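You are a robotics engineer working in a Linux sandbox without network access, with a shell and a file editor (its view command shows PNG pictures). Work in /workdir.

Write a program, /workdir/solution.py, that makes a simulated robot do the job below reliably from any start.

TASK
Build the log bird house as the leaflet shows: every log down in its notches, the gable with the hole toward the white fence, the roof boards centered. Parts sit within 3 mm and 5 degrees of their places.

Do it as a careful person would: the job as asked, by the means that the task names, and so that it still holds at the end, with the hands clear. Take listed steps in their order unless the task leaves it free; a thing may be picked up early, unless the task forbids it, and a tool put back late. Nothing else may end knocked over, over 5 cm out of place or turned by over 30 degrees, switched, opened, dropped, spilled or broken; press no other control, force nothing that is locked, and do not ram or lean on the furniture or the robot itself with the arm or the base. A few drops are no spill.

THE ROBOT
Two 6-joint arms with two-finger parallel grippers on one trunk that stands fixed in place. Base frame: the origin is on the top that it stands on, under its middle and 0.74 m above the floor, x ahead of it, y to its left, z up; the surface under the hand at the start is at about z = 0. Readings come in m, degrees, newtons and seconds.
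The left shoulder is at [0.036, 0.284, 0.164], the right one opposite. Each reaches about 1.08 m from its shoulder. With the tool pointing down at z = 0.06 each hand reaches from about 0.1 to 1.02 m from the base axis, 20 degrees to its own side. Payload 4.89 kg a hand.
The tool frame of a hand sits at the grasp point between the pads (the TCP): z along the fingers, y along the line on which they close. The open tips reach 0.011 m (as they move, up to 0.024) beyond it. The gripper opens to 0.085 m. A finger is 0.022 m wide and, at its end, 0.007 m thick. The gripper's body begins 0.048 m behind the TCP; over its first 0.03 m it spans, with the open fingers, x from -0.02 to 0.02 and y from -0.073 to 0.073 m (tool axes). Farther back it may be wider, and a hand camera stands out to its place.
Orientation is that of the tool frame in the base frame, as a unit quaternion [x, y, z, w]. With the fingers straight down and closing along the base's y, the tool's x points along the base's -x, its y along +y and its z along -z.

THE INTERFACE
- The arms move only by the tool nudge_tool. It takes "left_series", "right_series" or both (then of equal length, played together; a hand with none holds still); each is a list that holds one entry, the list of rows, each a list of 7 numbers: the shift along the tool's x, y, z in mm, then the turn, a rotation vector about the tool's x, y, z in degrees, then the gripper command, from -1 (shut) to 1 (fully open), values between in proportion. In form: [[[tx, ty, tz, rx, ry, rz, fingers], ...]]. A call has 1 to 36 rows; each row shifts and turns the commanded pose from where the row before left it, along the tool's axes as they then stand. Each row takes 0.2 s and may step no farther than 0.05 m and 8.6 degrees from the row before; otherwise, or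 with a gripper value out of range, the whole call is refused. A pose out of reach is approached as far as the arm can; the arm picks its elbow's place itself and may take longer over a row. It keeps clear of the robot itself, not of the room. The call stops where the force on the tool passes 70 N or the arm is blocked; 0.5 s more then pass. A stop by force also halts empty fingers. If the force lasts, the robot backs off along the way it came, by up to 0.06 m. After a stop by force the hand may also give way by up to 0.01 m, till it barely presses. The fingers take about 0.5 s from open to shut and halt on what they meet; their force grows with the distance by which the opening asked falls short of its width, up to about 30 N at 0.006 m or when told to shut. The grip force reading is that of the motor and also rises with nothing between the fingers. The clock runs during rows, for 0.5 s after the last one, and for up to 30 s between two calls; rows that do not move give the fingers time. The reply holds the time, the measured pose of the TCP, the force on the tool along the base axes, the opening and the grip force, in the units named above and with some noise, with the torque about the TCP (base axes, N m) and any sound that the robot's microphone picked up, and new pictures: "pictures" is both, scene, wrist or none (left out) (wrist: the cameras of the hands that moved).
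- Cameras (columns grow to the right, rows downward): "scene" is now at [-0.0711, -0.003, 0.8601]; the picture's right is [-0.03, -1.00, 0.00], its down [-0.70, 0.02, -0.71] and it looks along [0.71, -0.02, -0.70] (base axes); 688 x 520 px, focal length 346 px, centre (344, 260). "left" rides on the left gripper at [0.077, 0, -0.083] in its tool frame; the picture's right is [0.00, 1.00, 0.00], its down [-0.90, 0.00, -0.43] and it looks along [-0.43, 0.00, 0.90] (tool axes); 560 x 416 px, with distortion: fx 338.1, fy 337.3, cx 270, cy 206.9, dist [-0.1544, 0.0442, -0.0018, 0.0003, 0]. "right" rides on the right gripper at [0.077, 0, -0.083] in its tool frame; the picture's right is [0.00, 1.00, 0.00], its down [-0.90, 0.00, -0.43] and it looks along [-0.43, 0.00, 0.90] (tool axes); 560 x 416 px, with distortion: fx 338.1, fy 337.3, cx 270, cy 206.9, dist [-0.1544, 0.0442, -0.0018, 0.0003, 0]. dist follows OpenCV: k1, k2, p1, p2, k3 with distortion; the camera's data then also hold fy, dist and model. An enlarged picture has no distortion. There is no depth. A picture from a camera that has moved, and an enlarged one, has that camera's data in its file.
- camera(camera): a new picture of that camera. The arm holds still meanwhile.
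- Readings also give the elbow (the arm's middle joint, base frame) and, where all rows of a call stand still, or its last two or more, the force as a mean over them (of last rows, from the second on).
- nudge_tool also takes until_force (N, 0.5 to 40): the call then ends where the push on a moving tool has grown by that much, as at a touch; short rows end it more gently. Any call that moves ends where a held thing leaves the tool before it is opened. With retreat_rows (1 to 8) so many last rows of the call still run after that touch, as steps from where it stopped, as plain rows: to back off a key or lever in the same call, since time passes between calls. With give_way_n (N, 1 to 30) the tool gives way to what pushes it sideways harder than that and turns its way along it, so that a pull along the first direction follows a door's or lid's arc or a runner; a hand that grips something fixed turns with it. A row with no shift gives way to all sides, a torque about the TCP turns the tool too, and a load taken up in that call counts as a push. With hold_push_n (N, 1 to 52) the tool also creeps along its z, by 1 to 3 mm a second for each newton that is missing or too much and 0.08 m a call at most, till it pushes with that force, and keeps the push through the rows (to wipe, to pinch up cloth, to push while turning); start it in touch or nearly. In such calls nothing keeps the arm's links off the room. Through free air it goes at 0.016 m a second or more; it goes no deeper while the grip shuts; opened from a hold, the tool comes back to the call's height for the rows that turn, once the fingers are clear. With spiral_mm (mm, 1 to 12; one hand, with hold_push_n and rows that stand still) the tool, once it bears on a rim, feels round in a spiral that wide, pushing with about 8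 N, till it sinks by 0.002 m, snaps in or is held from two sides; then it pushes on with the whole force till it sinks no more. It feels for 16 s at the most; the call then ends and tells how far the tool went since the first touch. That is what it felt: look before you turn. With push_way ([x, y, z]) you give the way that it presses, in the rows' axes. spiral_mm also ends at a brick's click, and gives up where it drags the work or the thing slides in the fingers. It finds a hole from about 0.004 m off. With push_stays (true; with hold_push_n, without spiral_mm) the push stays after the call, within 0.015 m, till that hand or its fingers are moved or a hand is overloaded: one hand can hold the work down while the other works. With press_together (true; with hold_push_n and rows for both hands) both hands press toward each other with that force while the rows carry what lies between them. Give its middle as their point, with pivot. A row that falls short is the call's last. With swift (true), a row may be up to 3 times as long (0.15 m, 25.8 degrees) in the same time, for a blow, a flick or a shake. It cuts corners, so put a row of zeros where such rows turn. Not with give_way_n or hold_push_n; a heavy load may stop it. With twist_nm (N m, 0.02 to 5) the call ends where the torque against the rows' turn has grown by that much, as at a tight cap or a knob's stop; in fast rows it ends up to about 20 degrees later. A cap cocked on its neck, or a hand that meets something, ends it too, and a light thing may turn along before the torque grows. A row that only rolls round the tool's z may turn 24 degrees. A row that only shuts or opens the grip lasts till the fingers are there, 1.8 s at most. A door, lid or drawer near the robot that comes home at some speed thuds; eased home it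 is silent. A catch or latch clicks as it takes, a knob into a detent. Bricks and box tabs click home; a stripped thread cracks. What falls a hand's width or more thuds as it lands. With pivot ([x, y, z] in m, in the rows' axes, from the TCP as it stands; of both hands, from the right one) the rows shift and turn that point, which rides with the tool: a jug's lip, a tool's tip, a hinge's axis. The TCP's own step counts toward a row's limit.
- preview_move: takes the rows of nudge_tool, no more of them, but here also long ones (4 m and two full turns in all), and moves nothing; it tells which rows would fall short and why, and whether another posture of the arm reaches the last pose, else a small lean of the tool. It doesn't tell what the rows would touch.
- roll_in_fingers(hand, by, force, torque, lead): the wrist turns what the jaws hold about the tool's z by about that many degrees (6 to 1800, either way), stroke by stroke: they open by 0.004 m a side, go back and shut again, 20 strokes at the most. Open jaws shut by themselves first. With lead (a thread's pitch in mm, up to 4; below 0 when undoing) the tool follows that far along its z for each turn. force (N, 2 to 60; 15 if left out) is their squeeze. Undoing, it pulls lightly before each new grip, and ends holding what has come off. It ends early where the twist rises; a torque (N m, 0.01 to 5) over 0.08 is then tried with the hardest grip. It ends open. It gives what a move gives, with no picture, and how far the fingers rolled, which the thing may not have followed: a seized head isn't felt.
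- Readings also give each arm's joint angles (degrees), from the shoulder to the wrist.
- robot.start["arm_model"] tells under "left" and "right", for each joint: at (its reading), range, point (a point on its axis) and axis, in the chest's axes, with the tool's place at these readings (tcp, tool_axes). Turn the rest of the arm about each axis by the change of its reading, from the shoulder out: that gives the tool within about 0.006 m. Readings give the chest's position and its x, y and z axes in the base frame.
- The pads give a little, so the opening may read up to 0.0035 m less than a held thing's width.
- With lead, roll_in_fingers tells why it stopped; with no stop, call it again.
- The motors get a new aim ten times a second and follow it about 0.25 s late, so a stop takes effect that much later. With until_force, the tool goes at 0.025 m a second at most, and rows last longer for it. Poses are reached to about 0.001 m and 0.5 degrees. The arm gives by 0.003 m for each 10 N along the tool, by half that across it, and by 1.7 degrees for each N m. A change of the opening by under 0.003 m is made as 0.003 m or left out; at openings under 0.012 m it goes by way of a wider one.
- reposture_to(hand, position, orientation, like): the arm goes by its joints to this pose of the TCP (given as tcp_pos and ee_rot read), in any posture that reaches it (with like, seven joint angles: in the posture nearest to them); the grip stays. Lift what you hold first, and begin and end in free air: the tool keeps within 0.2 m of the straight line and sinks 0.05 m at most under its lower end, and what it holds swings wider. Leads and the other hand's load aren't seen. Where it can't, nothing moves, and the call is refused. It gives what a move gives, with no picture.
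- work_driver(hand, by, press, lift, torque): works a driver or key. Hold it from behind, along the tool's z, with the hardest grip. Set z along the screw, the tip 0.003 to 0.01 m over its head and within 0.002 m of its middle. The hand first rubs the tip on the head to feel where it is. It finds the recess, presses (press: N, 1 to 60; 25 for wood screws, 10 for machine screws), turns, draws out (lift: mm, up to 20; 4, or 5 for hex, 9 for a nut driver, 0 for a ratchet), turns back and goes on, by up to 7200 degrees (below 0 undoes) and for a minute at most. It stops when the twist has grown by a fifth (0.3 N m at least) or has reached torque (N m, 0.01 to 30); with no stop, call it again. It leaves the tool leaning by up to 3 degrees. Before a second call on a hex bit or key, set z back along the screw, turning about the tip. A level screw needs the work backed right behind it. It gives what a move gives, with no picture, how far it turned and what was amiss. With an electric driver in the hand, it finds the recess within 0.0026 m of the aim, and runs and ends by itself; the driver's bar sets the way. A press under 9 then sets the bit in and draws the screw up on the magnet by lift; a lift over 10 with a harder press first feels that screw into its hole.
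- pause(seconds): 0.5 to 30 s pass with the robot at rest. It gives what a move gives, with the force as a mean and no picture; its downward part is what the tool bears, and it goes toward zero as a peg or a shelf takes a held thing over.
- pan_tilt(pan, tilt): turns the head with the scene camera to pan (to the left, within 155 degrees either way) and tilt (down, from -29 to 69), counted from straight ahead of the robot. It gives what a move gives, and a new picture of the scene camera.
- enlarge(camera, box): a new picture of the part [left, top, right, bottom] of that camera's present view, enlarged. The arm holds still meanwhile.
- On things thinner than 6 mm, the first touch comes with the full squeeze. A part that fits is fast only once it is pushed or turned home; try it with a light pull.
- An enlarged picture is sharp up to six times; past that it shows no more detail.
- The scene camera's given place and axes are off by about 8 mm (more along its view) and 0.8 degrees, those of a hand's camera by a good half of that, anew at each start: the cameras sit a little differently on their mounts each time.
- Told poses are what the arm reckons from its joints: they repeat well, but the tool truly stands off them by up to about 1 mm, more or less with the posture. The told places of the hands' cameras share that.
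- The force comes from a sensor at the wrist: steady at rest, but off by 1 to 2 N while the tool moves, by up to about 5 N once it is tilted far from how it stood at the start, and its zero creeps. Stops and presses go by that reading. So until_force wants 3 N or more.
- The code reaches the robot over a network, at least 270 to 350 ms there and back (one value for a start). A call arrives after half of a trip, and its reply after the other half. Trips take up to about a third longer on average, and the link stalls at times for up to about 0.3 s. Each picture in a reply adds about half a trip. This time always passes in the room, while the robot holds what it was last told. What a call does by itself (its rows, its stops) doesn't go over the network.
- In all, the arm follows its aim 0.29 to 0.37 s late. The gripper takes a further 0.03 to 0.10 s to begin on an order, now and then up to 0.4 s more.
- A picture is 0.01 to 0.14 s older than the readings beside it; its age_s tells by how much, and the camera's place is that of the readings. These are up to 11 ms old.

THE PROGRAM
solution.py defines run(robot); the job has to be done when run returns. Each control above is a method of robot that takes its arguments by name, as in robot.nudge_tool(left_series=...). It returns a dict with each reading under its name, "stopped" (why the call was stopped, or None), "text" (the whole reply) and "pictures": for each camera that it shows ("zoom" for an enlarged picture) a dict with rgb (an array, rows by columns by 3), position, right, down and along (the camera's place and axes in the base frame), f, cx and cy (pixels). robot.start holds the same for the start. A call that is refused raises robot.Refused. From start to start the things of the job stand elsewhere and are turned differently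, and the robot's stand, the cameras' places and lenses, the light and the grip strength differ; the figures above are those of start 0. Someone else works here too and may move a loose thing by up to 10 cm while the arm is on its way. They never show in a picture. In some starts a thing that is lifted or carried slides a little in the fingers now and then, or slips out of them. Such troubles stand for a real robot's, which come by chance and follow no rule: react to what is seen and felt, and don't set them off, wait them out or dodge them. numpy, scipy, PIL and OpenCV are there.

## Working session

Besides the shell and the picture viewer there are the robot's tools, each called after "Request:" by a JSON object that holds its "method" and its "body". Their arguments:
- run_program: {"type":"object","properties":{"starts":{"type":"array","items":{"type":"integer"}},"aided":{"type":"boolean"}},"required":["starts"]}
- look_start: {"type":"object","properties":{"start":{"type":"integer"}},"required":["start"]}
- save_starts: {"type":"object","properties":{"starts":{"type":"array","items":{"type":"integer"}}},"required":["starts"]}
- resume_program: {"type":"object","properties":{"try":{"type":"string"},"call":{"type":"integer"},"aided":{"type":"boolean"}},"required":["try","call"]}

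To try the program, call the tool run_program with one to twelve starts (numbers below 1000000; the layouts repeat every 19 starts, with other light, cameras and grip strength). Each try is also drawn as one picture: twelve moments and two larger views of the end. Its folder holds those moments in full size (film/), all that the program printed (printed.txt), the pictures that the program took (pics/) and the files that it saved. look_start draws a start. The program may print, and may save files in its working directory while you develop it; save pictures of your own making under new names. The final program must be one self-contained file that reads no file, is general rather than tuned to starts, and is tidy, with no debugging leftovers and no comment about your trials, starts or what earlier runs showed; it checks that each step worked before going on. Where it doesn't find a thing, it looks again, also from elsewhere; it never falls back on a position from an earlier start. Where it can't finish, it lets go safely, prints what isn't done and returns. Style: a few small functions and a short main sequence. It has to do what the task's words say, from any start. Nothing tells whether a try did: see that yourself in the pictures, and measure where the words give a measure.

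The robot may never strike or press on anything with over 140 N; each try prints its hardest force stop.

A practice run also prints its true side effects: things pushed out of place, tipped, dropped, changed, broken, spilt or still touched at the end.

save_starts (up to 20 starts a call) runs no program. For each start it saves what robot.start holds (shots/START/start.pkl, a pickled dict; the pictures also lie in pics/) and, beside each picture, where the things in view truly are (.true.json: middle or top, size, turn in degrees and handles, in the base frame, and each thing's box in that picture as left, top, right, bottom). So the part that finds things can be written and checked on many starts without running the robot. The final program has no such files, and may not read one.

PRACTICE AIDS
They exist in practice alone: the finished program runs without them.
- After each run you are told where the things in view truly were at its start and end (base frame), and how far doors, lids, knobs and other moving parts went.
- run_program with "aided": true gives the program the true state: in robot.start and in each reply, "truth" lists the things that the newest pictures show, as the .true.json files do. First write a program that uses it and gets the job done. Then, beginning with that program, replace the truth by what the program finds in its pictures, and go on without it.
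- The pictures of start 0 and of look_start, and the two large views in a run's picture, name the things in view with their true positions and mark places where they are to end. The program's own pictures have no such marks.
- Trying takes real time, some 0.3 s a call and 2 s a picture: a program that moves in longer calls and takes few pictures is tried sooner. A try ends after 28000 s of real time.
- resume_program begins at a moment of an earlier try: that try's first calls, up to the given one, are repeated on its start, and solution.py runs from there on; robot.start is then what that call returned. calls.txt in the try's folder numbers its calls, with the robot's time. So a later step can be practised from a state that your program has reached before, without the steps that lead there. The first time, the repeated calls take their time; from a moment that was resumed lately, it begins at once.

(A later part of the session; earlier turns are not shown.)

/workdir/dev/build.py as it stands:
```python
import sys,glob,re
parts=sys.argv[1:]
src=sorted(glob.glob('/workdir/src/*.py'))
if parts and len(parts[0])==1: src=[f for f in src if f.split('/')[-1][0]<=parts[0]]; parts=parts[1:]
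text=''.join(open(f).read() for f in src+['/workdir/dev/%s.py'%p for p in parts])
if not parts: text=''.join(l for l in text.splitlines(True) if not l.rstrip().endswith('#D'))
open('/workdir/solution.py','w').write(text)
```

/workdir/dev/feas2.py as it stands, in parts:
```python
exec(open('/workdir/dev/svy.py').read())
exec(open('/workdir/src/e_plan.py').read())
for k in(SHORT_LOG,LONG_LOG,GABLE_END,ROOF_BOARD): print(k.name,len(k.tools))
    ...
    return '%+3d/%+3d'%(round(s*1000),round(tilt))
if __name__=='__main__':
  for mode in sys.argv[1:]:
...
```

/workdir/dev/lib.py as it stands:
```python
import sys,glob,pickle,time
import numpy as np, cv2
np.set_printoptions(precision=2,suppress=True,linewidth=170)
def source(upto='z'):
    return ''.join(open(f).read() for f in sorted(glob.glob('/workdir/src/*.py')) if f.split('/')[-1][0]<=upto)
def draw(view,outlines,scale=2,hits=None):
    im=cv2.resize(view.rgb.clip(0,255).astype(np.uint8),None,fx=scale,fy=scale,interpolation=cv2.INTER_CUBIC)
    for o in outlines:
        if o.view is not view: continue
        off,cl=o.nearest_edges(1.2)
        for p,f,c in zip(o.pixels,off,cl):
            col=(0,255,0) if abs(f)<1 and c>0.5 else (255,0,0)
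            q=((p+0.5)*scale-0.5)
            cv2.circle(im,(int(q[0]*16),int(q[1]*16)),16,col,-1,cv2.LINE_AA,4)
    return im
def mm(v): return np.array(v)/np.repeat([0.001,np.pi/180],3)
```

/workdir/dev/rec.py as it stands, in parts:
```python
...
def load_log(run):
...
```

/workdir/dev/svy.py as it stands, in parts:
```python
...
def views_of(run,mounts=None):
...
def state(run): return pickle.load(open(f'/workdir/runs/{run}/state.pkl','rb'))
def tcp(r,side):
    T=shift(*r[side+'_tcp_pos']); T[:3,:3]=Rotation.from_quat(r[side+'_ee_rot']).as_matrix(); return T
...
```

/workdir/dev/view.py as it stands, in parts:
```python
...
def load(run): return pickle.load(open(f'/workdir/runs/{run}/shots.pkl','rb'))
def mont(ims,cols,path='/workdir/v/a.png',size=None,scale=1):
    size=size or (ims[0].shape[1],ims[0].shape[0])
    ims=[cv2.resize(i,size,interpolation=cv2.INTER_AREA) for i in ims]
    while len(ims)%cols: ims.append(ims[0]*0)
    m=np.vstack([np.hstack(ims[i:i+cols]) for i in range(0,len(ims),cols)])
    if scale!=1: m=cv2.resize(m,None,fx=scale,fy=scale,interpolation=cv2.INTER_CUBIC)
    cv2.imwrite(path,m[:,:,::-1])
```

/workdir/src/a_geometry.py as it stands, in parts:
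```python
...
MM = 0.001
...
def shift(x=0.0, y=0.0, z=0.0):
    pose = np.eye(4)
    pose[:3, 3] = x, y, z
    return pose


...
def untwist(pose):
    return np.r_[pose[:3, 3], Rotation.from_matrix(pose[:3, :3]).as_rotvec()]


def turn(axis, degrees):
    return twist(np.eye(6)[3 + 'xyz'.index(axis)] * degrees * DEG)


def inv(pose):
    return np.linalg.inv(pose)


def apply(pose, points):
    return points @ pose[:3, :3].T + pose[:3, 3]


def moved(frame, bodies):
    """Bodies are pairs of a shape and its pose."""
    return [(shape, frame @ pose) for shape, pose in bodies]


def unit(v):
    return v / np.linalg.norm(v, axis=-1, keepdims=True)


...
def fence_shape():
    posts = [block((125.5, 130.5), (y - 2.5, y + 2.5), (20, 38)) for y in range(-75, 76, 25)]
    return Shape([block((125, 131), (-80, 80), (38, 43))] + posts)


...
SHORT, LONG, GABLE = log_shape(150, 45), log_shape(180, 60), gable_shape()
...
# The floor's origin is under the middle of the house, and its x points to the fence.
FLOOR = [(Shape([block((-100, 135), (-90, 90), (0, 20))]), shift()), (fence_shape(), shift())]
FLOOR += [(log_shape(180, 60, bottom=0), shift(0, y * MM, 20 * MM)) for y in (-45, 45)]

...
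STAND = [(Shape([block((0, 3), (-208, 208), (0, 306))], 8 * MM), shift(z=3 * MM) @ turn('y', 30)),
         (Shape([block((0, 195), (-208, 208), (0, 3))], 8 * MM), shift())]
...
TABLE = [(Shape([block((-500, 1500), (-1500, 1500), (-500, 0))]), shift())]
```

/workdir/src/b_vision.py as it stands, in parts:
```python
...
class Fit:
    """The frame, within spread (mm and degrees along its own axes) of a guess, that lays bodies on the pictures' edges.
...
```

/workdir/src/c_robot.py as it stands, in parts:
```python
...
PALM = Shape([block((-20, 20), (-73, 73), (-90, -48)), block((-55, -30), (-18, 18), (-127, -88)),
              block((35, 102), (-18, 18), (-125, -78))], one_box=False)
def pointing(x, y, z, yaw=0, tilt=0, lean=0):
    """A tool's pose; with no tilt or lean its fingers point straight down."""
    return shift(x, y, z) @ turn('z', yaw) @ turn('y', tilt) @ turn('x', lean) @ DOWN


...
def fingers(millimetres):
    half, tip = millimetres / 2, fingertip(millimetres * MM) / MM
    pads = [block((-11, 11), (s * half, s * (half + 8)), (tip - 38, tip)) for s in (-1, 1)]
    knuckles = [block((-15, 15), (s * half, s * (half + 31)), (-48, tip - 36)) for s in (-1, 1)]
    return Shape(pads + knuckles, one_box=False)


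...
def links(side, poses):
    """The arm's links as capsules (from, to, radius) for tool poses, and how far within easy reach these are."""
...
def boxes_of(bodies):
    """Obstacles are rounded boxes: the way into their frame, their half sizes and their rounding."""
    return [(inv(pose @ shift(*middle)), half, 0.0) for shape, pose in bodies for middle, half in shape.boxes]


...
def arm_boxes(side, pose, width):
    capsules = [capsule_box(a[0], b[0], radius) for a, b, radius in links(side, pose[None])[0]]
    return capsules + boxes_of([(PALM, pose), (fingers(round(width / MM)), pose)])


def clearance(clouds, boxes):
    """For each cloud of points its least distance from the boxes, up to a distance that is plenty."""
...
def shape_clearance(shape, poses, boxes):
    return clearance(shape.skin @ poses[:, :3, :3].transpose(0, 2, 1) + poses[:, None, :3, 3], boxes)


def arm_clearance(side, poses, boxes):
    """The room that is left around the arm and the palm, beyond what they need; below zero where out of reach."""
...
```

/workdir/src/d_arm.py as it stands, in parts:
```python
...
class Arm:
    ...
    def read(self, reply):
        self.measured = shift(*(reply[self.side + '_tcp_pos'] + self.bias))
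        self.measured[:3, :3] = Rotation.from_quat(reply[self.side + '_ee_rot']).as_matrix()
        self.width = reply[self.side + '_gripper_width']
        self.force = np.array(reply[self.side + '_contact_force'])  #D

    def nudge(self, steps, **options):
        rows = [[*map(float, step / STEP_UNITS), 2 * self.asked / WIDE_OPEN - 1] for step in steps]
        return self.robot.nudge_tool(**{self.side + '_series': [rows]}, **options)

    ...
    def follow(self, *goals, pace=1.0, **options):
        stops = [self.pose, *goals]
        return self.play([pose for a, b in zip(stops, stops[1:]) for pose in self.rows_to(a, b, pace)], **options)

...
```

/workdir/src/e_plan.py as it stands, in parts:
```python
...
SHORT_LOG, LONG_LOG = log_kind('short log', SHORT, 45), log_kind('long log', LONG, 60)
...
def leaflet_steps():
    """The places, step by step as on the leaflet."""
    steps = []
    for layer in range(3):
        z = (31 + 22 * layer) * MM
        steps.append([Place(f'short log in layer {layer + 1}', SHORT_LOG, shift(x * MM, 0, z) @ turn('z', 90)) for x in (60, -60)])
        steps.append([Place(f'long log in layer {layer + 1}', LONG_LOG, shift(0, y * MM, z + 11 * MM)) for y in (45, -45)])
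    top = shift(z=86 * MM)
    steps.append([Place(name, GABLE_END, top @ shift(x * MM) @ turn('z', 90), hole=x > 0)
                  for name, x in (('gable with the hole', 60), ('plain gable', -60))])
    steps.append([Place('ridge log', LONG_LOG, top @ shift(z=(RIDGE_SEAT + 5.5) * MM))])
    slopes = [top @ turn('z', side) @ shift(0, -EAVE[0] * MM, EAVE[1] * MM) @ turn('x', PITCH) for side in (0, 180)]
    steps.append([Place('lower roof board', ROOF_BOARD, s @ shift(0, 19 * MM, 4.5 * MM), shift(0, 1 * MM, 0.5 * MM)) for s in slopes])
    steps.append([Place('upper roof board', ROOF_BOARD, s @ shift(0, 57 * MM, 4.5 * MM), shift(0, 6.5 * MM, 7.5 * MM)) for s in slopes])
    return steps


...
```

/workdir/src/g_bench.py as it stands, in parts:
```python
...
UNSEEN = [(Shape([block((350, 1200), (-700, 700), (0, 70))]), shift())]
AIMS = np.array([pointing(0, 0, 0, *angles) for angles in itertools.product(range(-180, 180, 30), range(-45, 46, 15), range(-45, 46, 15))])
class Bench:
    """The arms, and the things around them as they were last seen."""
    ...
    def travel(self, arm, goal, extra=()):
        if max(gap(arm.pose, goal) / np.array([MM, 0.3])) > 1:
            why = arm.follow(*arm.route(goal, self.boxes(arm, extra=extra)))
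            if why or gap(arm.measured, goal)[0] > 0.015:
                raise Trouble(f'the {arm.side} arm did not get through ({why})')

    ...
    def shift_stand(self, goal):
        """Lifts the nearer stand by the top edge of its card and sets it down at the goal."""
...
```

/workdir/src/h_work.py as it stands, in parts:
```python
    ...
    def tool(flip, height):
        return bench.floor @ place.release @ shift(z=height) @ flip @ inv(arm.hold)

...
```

View /workdir/v/a.png

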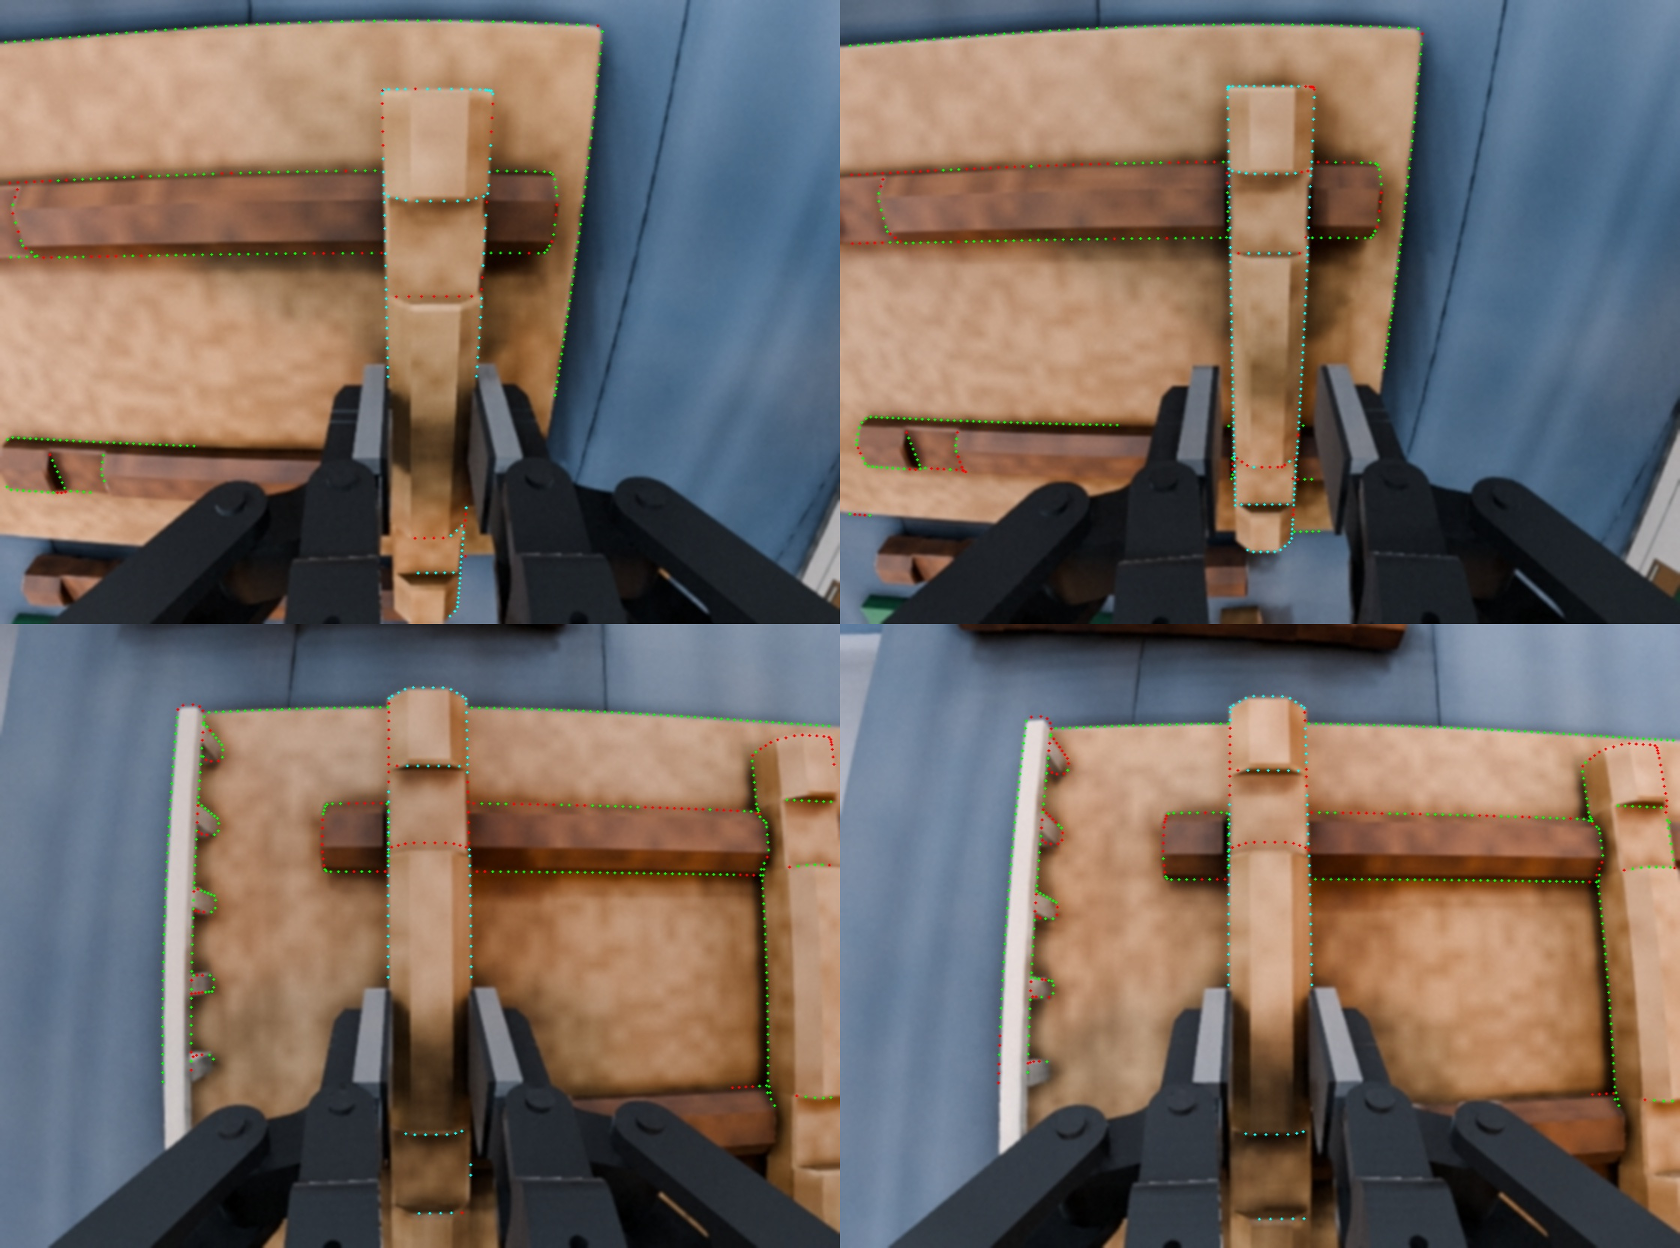

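```bash
cd /workdir; cat > /tmp/m.py <<'E'
exec(open('/workdir/dev/svy.py').read())
run='010_start0'; st=state(run)
V=views_of(run,st['mounts']); v=[v for v in V if v.call>104][0]
k=SHORT_LOG; i=[i for i in range(len(k.tools)) if abs(np.degrees(np.arcsin(-k.tools[i][0,2]))-25)<.1 and k.ways[i][2]>.99]
ims=[]
for j in i:
    G=k.tools[j]; s=G[0,3]-G[0,2]*G[2,3]/G[2,2]
    if abs(s-0.01)<1e-4: hold=inv(G)
for spread in((8,1.5,3,1.5,4,1),(3,1.5,.5,.3,.1,1)):
    f=Fit([v],[(SHORT,shift())],v.tool@hold,spread); print(f.match,mm(untwist(inv(v.tool@hold)@f.pose)))
    ims.append(draw(v,f.outlines,4)[100:1664,900:1400])
ims.append(draw(v,[],4)[100:1664,900:1400])
mont(ims,3,scale=0.7)
E
python3 /tmp/m.py
```

```text
0.6142705360573019 [-0.56  0.01  1.   -0.06 -4.47 -0.13]
0.5607250604405682 [ 1.51  0.19  0.07 -0.   -0.01  0.29]
```

View /workdir/v/a.png

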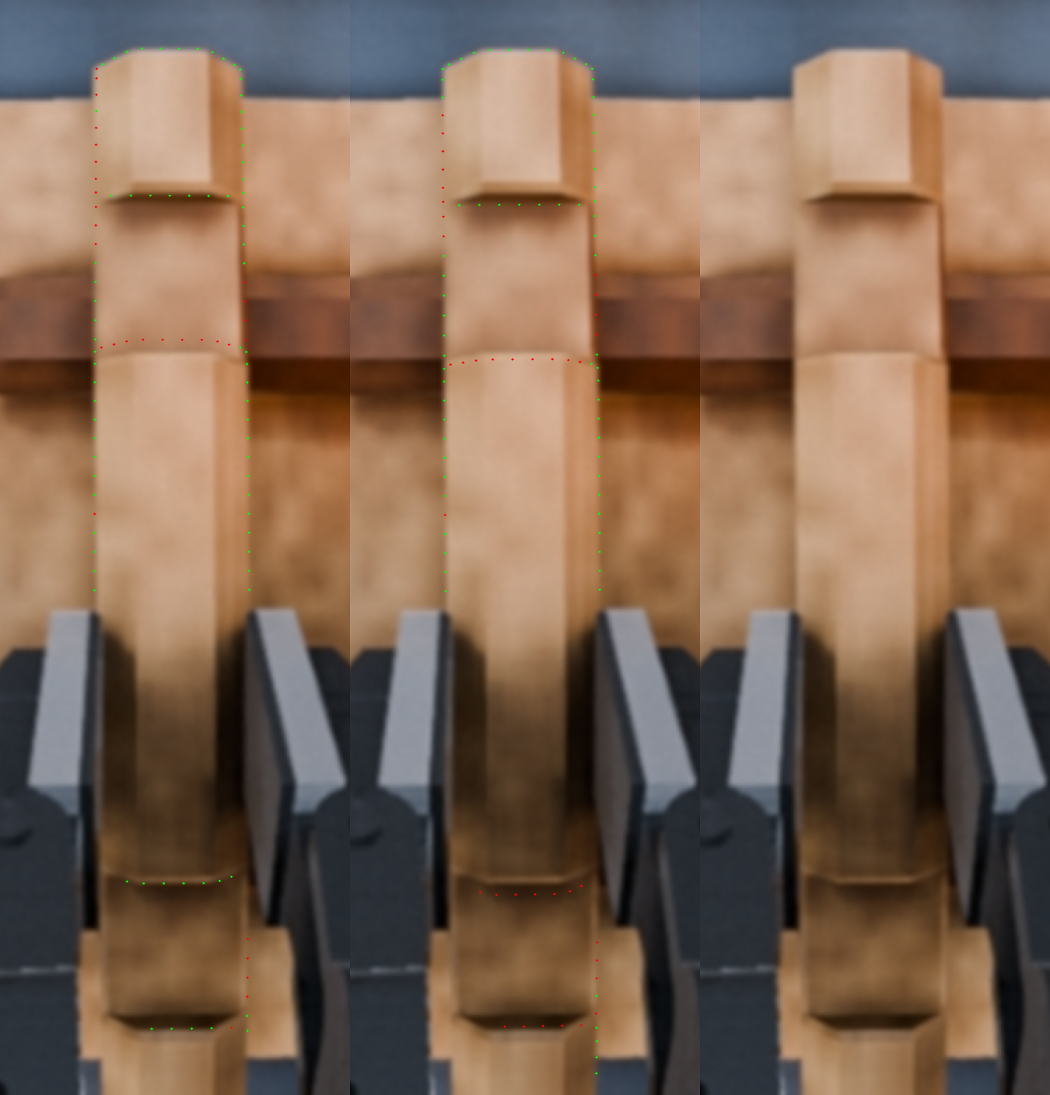

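```bash
cd /workdir; ls start0 start0/pics; python3 -c "
import json
d=json.load(open('/workdir/shots/0/pics/000_scene.true.json')); print({k:(v if k!='things' else len(v)) for k,v in d.items()})
for t in d['things'][:2]+d['things'][-3:]: print(t)
print(json.load(open('/workdir/start0/pics/000_scene.json')))
" | cut -c1-900; cat > /tmp/m.py <<'E'
exec(open('/workdir/dev/svy.py').read())
run='010_start0'; st=state(run)
V=views_of(run,st['mounts']); F=st['floor']
for vs in (V[4:10],V[10:16]):
  for name,b in (('board',FLOOR[:1]),('fence',FLOOR[1:2]),('sills',FLOOR[2:])):
    f=Fit(vs,b,F,(3,3,3,.5,.5,1),moved(F,[x for x in FLOOR if not any(x is y for y in b)])); print(name,'%.2f'%f.match,mm(untwist(inv(F)@f.pose)))
L=load_log(run)
for k in range(88,98): print(k,L[k][2]['left_tcp_pos'],L[k][2]['left_contact_force'],L[k][2]['left_gripper_width'],len(L[k][1]['left_series'][0]))
E
python3 /tmp/m.py
```

```text
start0:
pics

start0/pics:
000_left.json
000_left.png
000_right.json
000_right.png
000_scene.json
000_scene.png
{'time_s': 0.0, 'things': 16}
{'name': 'bird house floor', 'centre': [0.824, 0.031, 0.022], 'size': [0.18, 0.235, 0.043], 'yaw': 93.0, 'tilt': 0, 'foot_top_z': [0.0, 0.043], 'box': [297, 225, 352, 280]}
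{'name': 'short log', 'centre': [0.71, -0.106, 0.011], 'size': [0.15, 0.02, 0.022], 'yaw': 174.0, 'tilt': 0, 'foot_top_z': [0.0, 0.022], 'box': [360, 258, 367, 292]}
{'name': 'long log', 'centre': [0.835, 0.163, 0.011], 'size': [0.18, 0.02, 0.022], 'yaw': -176.0, 'tilt': 0, 'foot_top_z': [0.0, 0.022], 'box': [282, 233, 289, 272]}
{'name': 'entrance gable', 'centre': [0.73, 0.285, 0.03], 'size': [0.168, 0.02, 0.061], 'yaw': 102.0, 'tilt': 0, 'foot_top_z': [0.0, 0.061], 'box': [219, 261, 272, 282]}
{'name': 'plain gable', 'centre': [0.654, 0.206, 0.03], 'size': [0.168, 0.02, 0.061], 'yaw': 79.0, 'tilt': 0, 'foot_top_z': [0.0, 0.061], 'box': [240, 277, 294, 299]}
{'position': [-0.0711, -0.003, 0.8601], 'right': [-0.0341, -0.9994, 0.0], 'down': [-0.7033, 0.024, -0.7104], 'along': [0.71, -0.0242, -0.7038], 'f': 346.4, 'cx': 344.0, 'cy': 260.0, 'age_s': 0.035}
board 0.93 [ 2.47 -0.89  1.51  0.16  0.26  0.05]
fence 0.68 [ 2.66 -1.28 -0.96  0.31 -0.36  0.2 ]
sills 0.65 [ 2.17 -0.84  1.84  0.05  0.15  0.07]
board 0.94 [ 0.13 -0.05  0.69  0.25  0.19  0.04]
fence 0.67 [ 0.05 -0.06 -0.67  0.08  0.05 -0.01]
sills 0.71 [-0.21  0.03  1.24  0.26  0.02  0.04]
88 [0.71, -0.106, 0.0278] [-0.8, 0.4, -0.1] 0.0199 1
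89 [0.7102, -0.1041, 0.0931] [-0.5, -0.1, -2.0] 0.0199 5
90 [0.7433, 0.027, 0.0745] [0.2, 0.9, -0.4] 0.0199 18
91 [0.7434, 0.027, 0.0744] [0.1, 0.8, -0.3] 0.0199 1
92 [0.747, 0.0257, 0.0653] [0.0, 0.0, -0.7] 0.0199 4
93 [0.747, 0.0258, 0.0653] [-0.2, 0.2, -0.7] 0.0199 1
94 [0.7461, 0.0256, 0.0501] [-0.3, 0.5, 1.6] 0.0199 13
95 [0.746, 0.0256, 0.0501] [-0.1, 0.4, 0.5] 0.025 1
96 [0.746, 0.0262, 0.0773] [-0.3, 0.3, -1.2] 0.025 5
97 [0.746, 0.026, 0.0773] [-0.3, 0.3, -1.4] 0.025 1
```

```bash
cd /workdir; python3 - <<'E'
p='/workdir/src/a_geometry.py'; s=open(p).read()
s=s.replace("(y - 2.5, y + 2.5), (20, 38))","(y - 2.5, y + 2.5), (22, 38))").replace("(-90, 90), (0, 20))","(-90, 90), (0, 22))").replace("shift(0, y * MM, 20 * MM)","shift(0, y * MM, 22 * MM)")
open(p,'w').write(s)
p='/workdir/src/e_plan.py'; s=open(p).read()
s=s.replace("(31 + 22 * layer)","(33 + 22 * layer)").replace("shift(z=86 * MM)","shift(z=88 * MM)")
open(p,'w').write(s)
E
cat > /tmp/m.py <<'E'
exec(open('/workdir/dev/svy.py').read())
stands=[shift(.0595,.0318),shift(.5628,.0577)@turn('z',-171.7)]
cards=boxes_of([b for s in stands for b in moved(s,STAND)])
rest=boxes_of(TABLE+UNSEEN)+arm_boxes('right',pointing(.45,-.3,.42),0)
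rng=np.random.default_rng(1); N=60000
P=AIMS[rng.integers(len(AIMS),size=N)].copy(); P[:,:3,3]=rng.uniform((.45,-.25,.1),(.95,.35,.35),(N,3))
caps,e=links('left',P); P=P[e>0.02]; P=P[arm_clearance('left',P,rest)>0.015]; P=P[shape_clearance(fingers(0),P,rest+cards)>0.04]; P=P[shape_clearance(PALM,P,cards)>0.06]
def detail(P):
    caps,e=links('left',P); D=[];T=[]
    for a,b,r in caps:
        ts=np.linspace(0,1,21); d=np.stack([clearance((a+(b-a)*t)[:,None],cards) for t in ts],1)
        D.append(d.min(1)-r); T.append(ts[d.argmin(1)])
    return np.array(D).T,np.array(T).T
PLENTY=0.08
D,T=detail(P); P2=P.copy(); P2[:,2,3]-=0.03; D2,T2=detail(P2)
out=[]
for link,t in [(3,.1),(3,.3),(3,.5),(3,.7),(3,.9),(3,1),(4,.0),(4,.5),(4,1),(5,0),(5,.5),(5,1),(6,0),(6,.5),(0,.4),(0,.6),(0,.85),(2,0),(2,1)]:
    others=np.delete(D2,link,1).min(1)-D2[:,link]
    ok=(D.min(1)>0.026)&(D[:,link]<0.036)&(D2[:,link]<D[:,link]-0.012)&(abs(T2[:,link]-t)<0.11)
    if ok.any():
        i=np.argmax(np.where(ok,np.minimum(others,.03)+0.3*(D[:,link]-D2[:,link]),-1)); print(link,t,P[i,:3,3],D[i]*1000,D2[i]*1000); out.append(P[i].round(5).tolist())
    else: print(link,t,'none')
open('/workdir/dev/probe.py','w').write('''

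PROBES = %r


def run(robot):
    bench = Bench(robot)
    bench.stands = [shift(.0595,.0318),shift(.5628,.0577)@turn('z',-171.7)]
    bench.floor = shift(0.8065, 0.03)
    for arm in bench.arms:
        arm.asked = 0
        arm.follow(shift(z=0.42 - arm.pose[2, 3]) @ arm.pose, arm.rest)
    arm = bench.left
    for k, pose in enumerate(np.array(PROBES)):
        pose[:3, :3] = Rotation.from_matrix(pose[:3, :3]).as_matrix()
        try:
            bench.travel(arm, pose, UNSEEN)
        except Trouble as t:
            print(k, t)
            continue
        for i in range(30):
            goal = shift(z=-0.003) @ arm.pose
            reply = arm.nudge([untwist(inv(arm.pose) @ goal)], pictures='none')
            arm.pose = goal
            if 'leant' in reply['text'] or reply['stopped']:
                print('HIT', k, robot._n)
                break
        arm.follow(pose, pace=0.3)
''' % out)
E
python3 /tmp/m.py; python3 dev/build.py h probe hook
```

```text
3 0.1 none
3 0.3 none
3 0.5 none
3 0.7 none
3 0.9 none
3 1 none
4 0.0 none
4 0.5 [0.56 0.31 0.26] [81.86 71.42 85.   50.02 33.48 42.66 74.62] [81.86 71.42 85.   27.13  3.51 15.92 51.6 ]
4 1 [ 0.66 -0.01  0.26] [90.   80.   85.   74.83 32.   28.89 83.19] [90.   80.   85.   54.16  2.01 -0.55 58.03]
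5 0 [ 0.63 -0.    0.31] [ 85.01  74.75  85.    70.48  39.15  30.08 100.  ] [85.01 74.75 85.   49.49  9.64  0.33 99.58]
5 0.5 none
5 1 none
6 0 none
6 0.5 none
0 0.4 none
0 0.6 none
0 0.85 none
2 0 none
2 1 none
```

Request:
{"method": "run_program", "body": {"starts": [0]}}

```text
start 0: the program ran to its end; ended at 70 s after 39 calls; force stops 0; side effects: none; picture: runs/011_start0/film.png
truly, at the start (base frame, m): bird house floor middle [0.824, 0.031, 0.022], turned 93.0 degrees; short log middle [0.71, -0.106, 0.011], turned 174.0 degrees; short log middle [0.721, -0.192, 0.011], turned -159.0 degrees; short log middle [0.738, -0.331, 0.011], turned 7.0 degrees; short log middle [0.719, -0.272, 0.011], turned 171.0 degrees; short log middle [0.685, -0.479, 0.011], turned 5.0 degrees; short log middle [0.687, -0.407, 0.011], turned 159.0 degrees; long log middle [0.907, -0.117, 0.011], turned 178.0 degrees; long log middle [0.926, -0.173, 0.011], turned 173.0 degrees; long log middle [0.919, -0.219, 0.011], turned -180.0 degrees; long log middle [0.918, -0.266, 0.011], turned -179.0 degrees; long log middle [0.921, -0.469, 0.011], turned -152.0 degrees; long log middle [0.929, -0.344, 0.011], turned 25.0 degrees; long log middle [0.835, 0.163, 0.011], turned -176.0 degrees; entrance gable middle [0.73, 0.285, 0.03], turned 102.0 degrees; plain gable middle [0.654, 0.206, 0.03], turned 79.0 degrees
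truly, at the end (base frame, m): bird house floor middle [0.824, 0.031, 0.022], turned 93.0 degrees; short log middle [0.71, -0.106, 0.011], turned 174.0 degrees; short log middle [0.721, -0.192, 0.011], turned -159.0 degrees; short log middle [0.738, -0.331, 0.011], turned 7.0 degrees; short log middle [0.719, -0.272, 0.011], turned 171.0 degrees; short log middle [0.685, -0.479, 0.011], turned 5.0 degrees; short log middle [0.687, -0.407, 0.011], turned 159.0 degrees; long log middle [0.907, -0.117, 0.011], turned 178.0 degrees; long log middle [0.926, -0.173, 0.011], turned 173.0 degrees; long log middle [0.919, -0.219, 0.011], turned -180.0 degrees; long log middle [0.918, -0.266, 0.011], turned -179.0 degrees; long log middle [0.921, -0.469, 0.011], turned -152.0 degrees; long log middle [0.929, -0.344, 0.011], turned 25.0 degrees; long log middle [0.835, 0.163, 0.011], turned -176.0 degrees; entrance gable middle [0.73, 0.285, 0.03], turned 102.0 degrees; plain gable middle [0.654, 0.206, 0.03], turned 79.0 degrees
  [call 15 t=27.8] the left forearm leant on something, up to 6 N
HIT 0 15
  [call 16 t=29.9] the left forearm leant on something, up to 5 N
  [call 28 t=47.0] the left forearm leant on something, up to 21 N
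HIT 1 28
  [call 29 t=49.0] the left forearm leant on something, up to 21 N
  [call 38 t=67.6] the left forearm leant on something, up to 4 N
HIT 2 38
  [call 39 t=69.4] the left forearm leant on something, up to 6 N
```

```bash
cd /workdir; cat > dev/hits.py <<'E'
exec(open('/workdir/dev/svy.py').read())
PLENTY=0.08
def report(side,T,stands):
    cards=boxes_of([b for s in stands for b in moved(s,STAND)])
    caps,e=links(side,T[None]); out=[]
    for a,b,r in caps:
        ts=np.linspace(0,1,41); d=clearance((a+(b-a)*ts[:,None])[:,None],cards); out.append('%.0f@%.2f'%(d.min()*1000,ts[d.argmin()]))
    # nearest card point in the frame of the hinge (along forearm, inward, normal)
    a,b,_=caps[3]; u=unit(b[0]-a[0]); w=unit(caps[4][1][0]-caps[4][0][0]); R=np.array([u,w,np.cross(u,w)])
    pts=np.concatenate([apply(s@STAND[0][1],np.c_[np.full(200,.0015),np.linspace(-.208,.208,200),np.full(200,.306)]) for s in stands])
    q=(pts-b[0])@R.T; i=np.argmin(np.hypot(q[:,0].clip(0),np.hypot(q[:,2],(abs(q[:,1]-.05)-.07).clip(0)))+0.3*abs(q[:,0]))
    print(' '.join(out),'| edge in forearm-end frame',q[i]*1000,'dir',R@unit(pts[i-1]-pts[i]))
if __name__=='__main__':
    stands=[shift(.0595,.0318),shift(.5628,.0577)@turn('z',-171.7)]
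    L=load_log('011_start0')
    for k in (15,28,38): report('left',tcp(L[k][2],'left'),stands)
    L=load_log('010_start0'); report('left',tcp(L[103][2],'left'),state('010_start0')['stands'])
E
python3 dev/hits.py
```

```text
132@0.00 131@0.93 140@0.00 62@1.00 38@0.48 51@0.25 87@0.33 | edge in forearm-end frame [26.7  49.3  27.59] dir [-0.67  0.36  0.66]
140@0.00 140@0.00 140@0.00 92@0.85 42@0.98 39@0.00 99@0.12 | edge in forearm-end frame [ 10.9  113.1   42.82] dir [-0.66 -0.65  0.37]
135@0.00 135@0.90 140@0.00 93@0.98 59@1.00 49@0.00 140@0.00 | edge in forearm-end frame [ 23.32 122.54  55.93] dir [-0.39 -0.86  0.31]
98@1.00 140@0.00 94@0.45 56@0.33 59@1.00 51@0.00 138@1.00 | edge in forearm-end frame [-145.01  128.06    9.72] dir [-0.71 -0.65  0.26]
```

```bash
cd /workdir; python3 - <<'E'
s=open('/tmp/m.py').read()
s=s.replace("stands=[shift(.0595,.0318),","stands=[shift(.135,0),").replace("N=60000","N=400000").replace("(.45,-.25,.1),(.95,.35,.35)","(.6,-.35,.095),(.95,.2,.22)").replace("boxes_of(TABLE+UNSEEN)","boxes_of(TABLE+moved(shift(z=-0.03),UNSEEN))")
s=s.replace("P=P[shape_clearance(fingers(0),P,rest+cards)>0.04]; P=P[shape_clearance(PALM,P,cards)>0.06]","P=P[arm_clearance('left',P,cards)>0.015]; P=P[arm_clearance('left',shift(z=-0.03)@P,cards)<0.012]; P=P[shape_clearance(PALM,P,cards)>0.06]; print(len(P))")
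s=s.replace("caps,e=links('left',P); P=P[e>0.02]; P=P[arm_clearance('left',P,rest)>0.015];","caps,e=links('left',P); P=P[e>0.02]; P=np.concatenate([q[arm_clearance('left',q,rest)>0.015] for q in np.array_split(P,20)]);")
s=s.replace("[(3,.1),(3,.3),(3,.5),(3,.7),(3,.9),(3,1),(4,.0),(4,.5),(4,1),(5,0),(5,.5),(5,1),(6,0),(6,.5),(0,.4),(0,.6),(0,.85),(2,0),(2,1)]","[(3,.1),(3,.3),(3,.5),(3,.7),(3,.9),(4,.0),(5,0),(5,.5),(5,1),(0,.4),(0,.6),(0,.85),(2,0),(2,1)]")
s=s.replace("D2[:,link]<D[:,link]-0.012","D2[:,link]<D[:,link]-0.008")
s=s.replace("    arm = bench.left\n","    bench.shift_stand(shift(0.135))\n    bench.stands = [shift(.135), shift(.5628,.0577)@turn('z',-171.7)]\n    arm = bench.left\n").replace("bench.travel(arm, pose, UNSEEN)","bench.travel(arm, pose, moved(shift(z=-0.01), UNSEEN))").replace("shift(z=-0.003)","shift(z=-0.002)").replace("range(30)","range(20)")
open('/tmp/m.py','w').write(s)
E
python3 /tmp/m.py; python3 dev/build.py h probe hook
```

```text
5581
3 0.1 [ 0.79 -0.07  0.1 ] [ 34.12  80.    38.08  26.51  47.88  40.62 100.  ] [ 21.05  80.    24.29  13.79  32.88  25.62 100.  ]
3 0.3 [ 0.68 -0.16  0.12] [ 58.85  80.    33.27  27.32  41.69  32.85 100.  ] [51.42 80.   24.89 11.56 31.84 22.95 89.83]
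3 0.5 [ 0.63 -0.27  0.13] [ 78.91  80.    31.1   27.62  46.44  51.86 100.  ] [ 73.98  80.    24.67   8.96  34.39  41.28 100.  ]
3 0.7 [ 0.6  -0.29  0.13] [ 90.    80.    45.45  26.95  37.96  62.24 100.  ] [ 90.    80.    38.09   5.48  24.47  52.37 100.  ]
3 0.9 none
4 0.0 none
5 0 [0.62 0.13 0.21] [ 90.    80.    85.   102.    39.1   30.37 100.  ] [ 90.    80.    85.   102.    14.54   4.97 100.  ]
5 0.5 none
5 1 none
0 0.4 none
0 0.6 [0.85 0.01 0.11] [ 31.21  80.    85.    95.6   96.32  87.82 100.  ] [ 17.06  80.    78.59  89.98  81.32  72.82 100.  ]
0 0.85 [0.87 0.04 0.1 ] [ 26.28  80.    70.41  57.95  67.91  59.67 100.  ] [ 11.35  80.    52.38  48.98  52.91  44.67 100.  ]
2 0 none
2 1 [ 0.8  -0.24  0.13] [ 27.96  80.    32.68  32.16  76.55  68.66 100.  ] [ 16.84  80.    20.91  19.33  61.55  53.66 100.  ]
```

Request:
{"method": "run_program", "body": {"starts": [0]}}

```text
start 0: the program ran to its end; ended at 189 s after 100 calls; force stops 0; side effects: bell rack leaflet was pushed out of place; picture: runs/012_start0/film.png
truly, at the start (base frame, m): bird house floor middle [0.824, 0.031, 0.022], turned 93.0 degrees; short log middle [0.71, -0.106, 0.011], turned 174.0 degrees; short log middle [0.721, -0.192, 0.011], turned -159.0 degrees; short log middle [0.738, -0.331, 0.011], turned 7.0 degrees; short log middle [0.719, -0.272, 0.011], turned 171.0 degrees; short log middle [0.685, -0.479, 0.011], turned 5.0 degrees; short log middle [0.687, -0.407, 0.011], turned 159.0 degrees; long log middle [0.907, -0.117, 0.011], turned 178.0 degrees; long log middle [0.926, -0.173, 0.011], turned 173.0 degrees; long log middle [0.919, -0.219, 0.011], turned -180.0 degrees; long log middle [0.918, -0.266, 0.011], turned -179.0 degrees; long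 log middle [0.921, -0.469, 0.011], turned -152.0 degrees; long log middle [0.929, -0.344, 0.011], turned 25.0 degrees; long log middle [0.835, 0.163, 0.011], turned -176.0 degrees; entrance gable middle [0.73, 0.285, 0.03], turned 102.0 degrees; plain gable middle [0.654, 0.206, 0.03], turned 79.0 degrees
truly, at the end (base frame, m): bird house floor middle [0.824, 0.031, 0.022], turned 93.0 degrees; short log middle [0.71, -0.106, 0.011], turned 174.0 degrees; short log middle [0.721, -0.192, 0.011], turned -159.0 degrees; short log middle [0.738, -0.331, 0.011], turned 7.0 degrees; short log middle [0.719, -0.272, 0.011], turned 171.0 degrees; short log middle [0.685, -0.479, 0.011], turned 5.0 degrees; short log middle [0.687, -0.407, 0.011], turned 159.0 degrees; long log middle [0.907, -0.117, 0.011], turned 178.0 degrees; long log middle [0.926, -0.173, 0.011], turned 173.0 degrees; long log middle [0.919, -0.219, 0.011], turned -180.0 degrees; long log middle [0.918, -0.266, 0.011], turned -179.0 degrees; long log middle [0.921, -0.469, 0.011], turned -152.0 degrees; long log middle [0.929, -0.344, 0.011], turned 25.0 degrees; long log middle [0.835, 0.163, 0.011], turned -176.0 degrees; entrance gable middle [0.73, 0.285, 0.03], turned 102.0 degrees; plain gable middle [0.654, 0.206, 0.03], turned 79.0 degrees
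stand options [np.float64(0.022), np.float64(0.022), np.float64(0.022), np.float64(0.022)]
stands [(array([142.3,  -2.4,  -0.3]), np.float64(0.78)), (array([ 568. ,   57.9, -171.6]), np.float64(0.84))]
  [call 27 t=69.7] the left upper arm leant on something, up to 6 N
HIT 0 27
  [call 28 t=71.5] the left upper arm leant on something, up to 6 N
4 the left arm finds no free way
5 the left arm finds no free way
6 the left arm finds no free way
  [call 99 t=187.2] the left upper arm leant on something, up to 7 N
HIT 7 99
  [call 100 t=188.6] the left upper arm leant on something, up to 7 N
```

```bash
cd /workdir; cat > /tmp/m2.py <<'E'
__name__='x'
exec(open('/workdir/dev/hits.py').read())
stands=[shift(.1365,0),shift(.5628,.0577)@turn('z',-171.7)]
L=load_log('012_start0')
for k in range(12,101):
    if len(L[k][1]['left_series'][0] if 'left_series' in L[k][1] else [])==1 and len(L[k+1][1].get('left_series',[[]])[0])>1: print(k,end=' '); report('left',tcp(L[k][2],'left'),stands)
E
python3 /tmp/m2.py
```

```text
27 76@0.95 140@0.00 84@0.80 56@0.23 78@1.00 71@0.00 140@0.00 | edge in forearm-end frame [-201.24  128.04    9.99] dir [-0.65 -0.7   0.28]
49 97@1.00 140@0.00 74@0.25 43@0.38 71@0.93 63@0.00 128@1.00 | edge in forearm-end frame [-91.14 127.07   8.03] dir [-0.79 -0.59  0.18]
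71 122@1.00 140@0.00 76@0.00 42@0.55 73@0.62 80@0.00 140@0.00 | edge in forearm-end frame [-71.51  80.32  21.7 ] dir [-0.84 -0.52  0.15]
93 140@0.00 140@0.00 90@0.00 36@0.68 62@0.45 90@0.00 140@0.00 | edge in forearm-end frame [-60.32  53.66  19.81] dir [-0.85 -0.49  0.18]
99 75@0.95 140@0.00 85@0.83 67@0.20 115@1.00 107@0.00 140@0.00 | edge in forearm-end frame [-198.81  139.05   31.35] dir [-0.68 -0.71  0.2 ]
```

```bash
cd /workdir; cat > /tmp/m2.py <<'E'
__name__='x'
exec(open('/workdir/dev/hits.py').read())
stands=[shift(.1365,0),shift(.5628,.0577)@turn('z',-171.7)]
L=load_log('012_start0')
for k in (27,99,49,71):
    T=tcp(L[k][2],'left'); caps,e=links('left',T[None]); a,b,_=caps[0]; u=unit(b[0]-a[0]); w=unit(caps[2][1][0]-caps[2][0][0]); R=np.array([u,w,np.cross(u,w)])
    print(k,L[k][2]['left_joint angles'],L[k][2]['left_elbow'],a[0]+u*.425,R[2])
    for s in stands:
        pts=apply(s@STAND[0][1],np.c_[np.full(200,.0015),np.linspace(-.208,.208,200),np.full(200,.306)])
        q=(pts-a[0])@R.T; i=np.argmin(np.hypot(q[:,1],q[:,2])+(q[:,0]-.425).clip(0)); print('   ',i,q[i]*1000,unit(q[1]-q[0]))
E
python3 /tmp/m2.py
```

```text
27 [37.2, 63.7, 0.0, 49.7, 130.1, 140.1, -137.8] [0.359, 0.1841, 0.352] [0.28 0.08 0.35] [ 0.35 -0.27 -0.9 ]
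    149 [382.16 -25.35  73.35] [-0.54 -0.8  -0.27]
    40 [ 424.75 -130.45   94.35] [0.64 0.7  0.32]
99 [36.7, 63.7, 0.0, 42.9, 146.5, 101.4, -125.5] [0.361, 0.1872, 0.3522] [0.28 0.08 0.35] [ 0.36 -0.26 -0.9 ]
    150 [379.98 -23.57  72.92] [-0.54 -0.8  -0.26]
    40 [ 424.52 -126.55   94.98] [0.63 0.71 0.31]
49 [45.6, 65.3, 0.0, 37.5, 95.9, 136.5, 85.1] [0.3251, 0.1389, 0.3418] [0.23 0.05 0.34] [ 0.29 -0.3  -0.91]
    127 [425.14 -49.28  82.04] [-0.65 -0.7  -0.3 ]
    41 [ 425.53 -191.14   82.22] [0.73 0.59 0.34]
71 [50.1, 64.9, 0.0, 35.1, 107.6, 122.2, -128.0] [0.3022, 0.1199, 0.344] [0.2  0.04 0.34] [ 0.27 -0.33 -0.91]
    130 [425.35 -86.4   85.18] [-0.69 -0.64 -0.33]
    44 [ 424.9  -220.56   84.97] [0.77 0.52 0.36]
```

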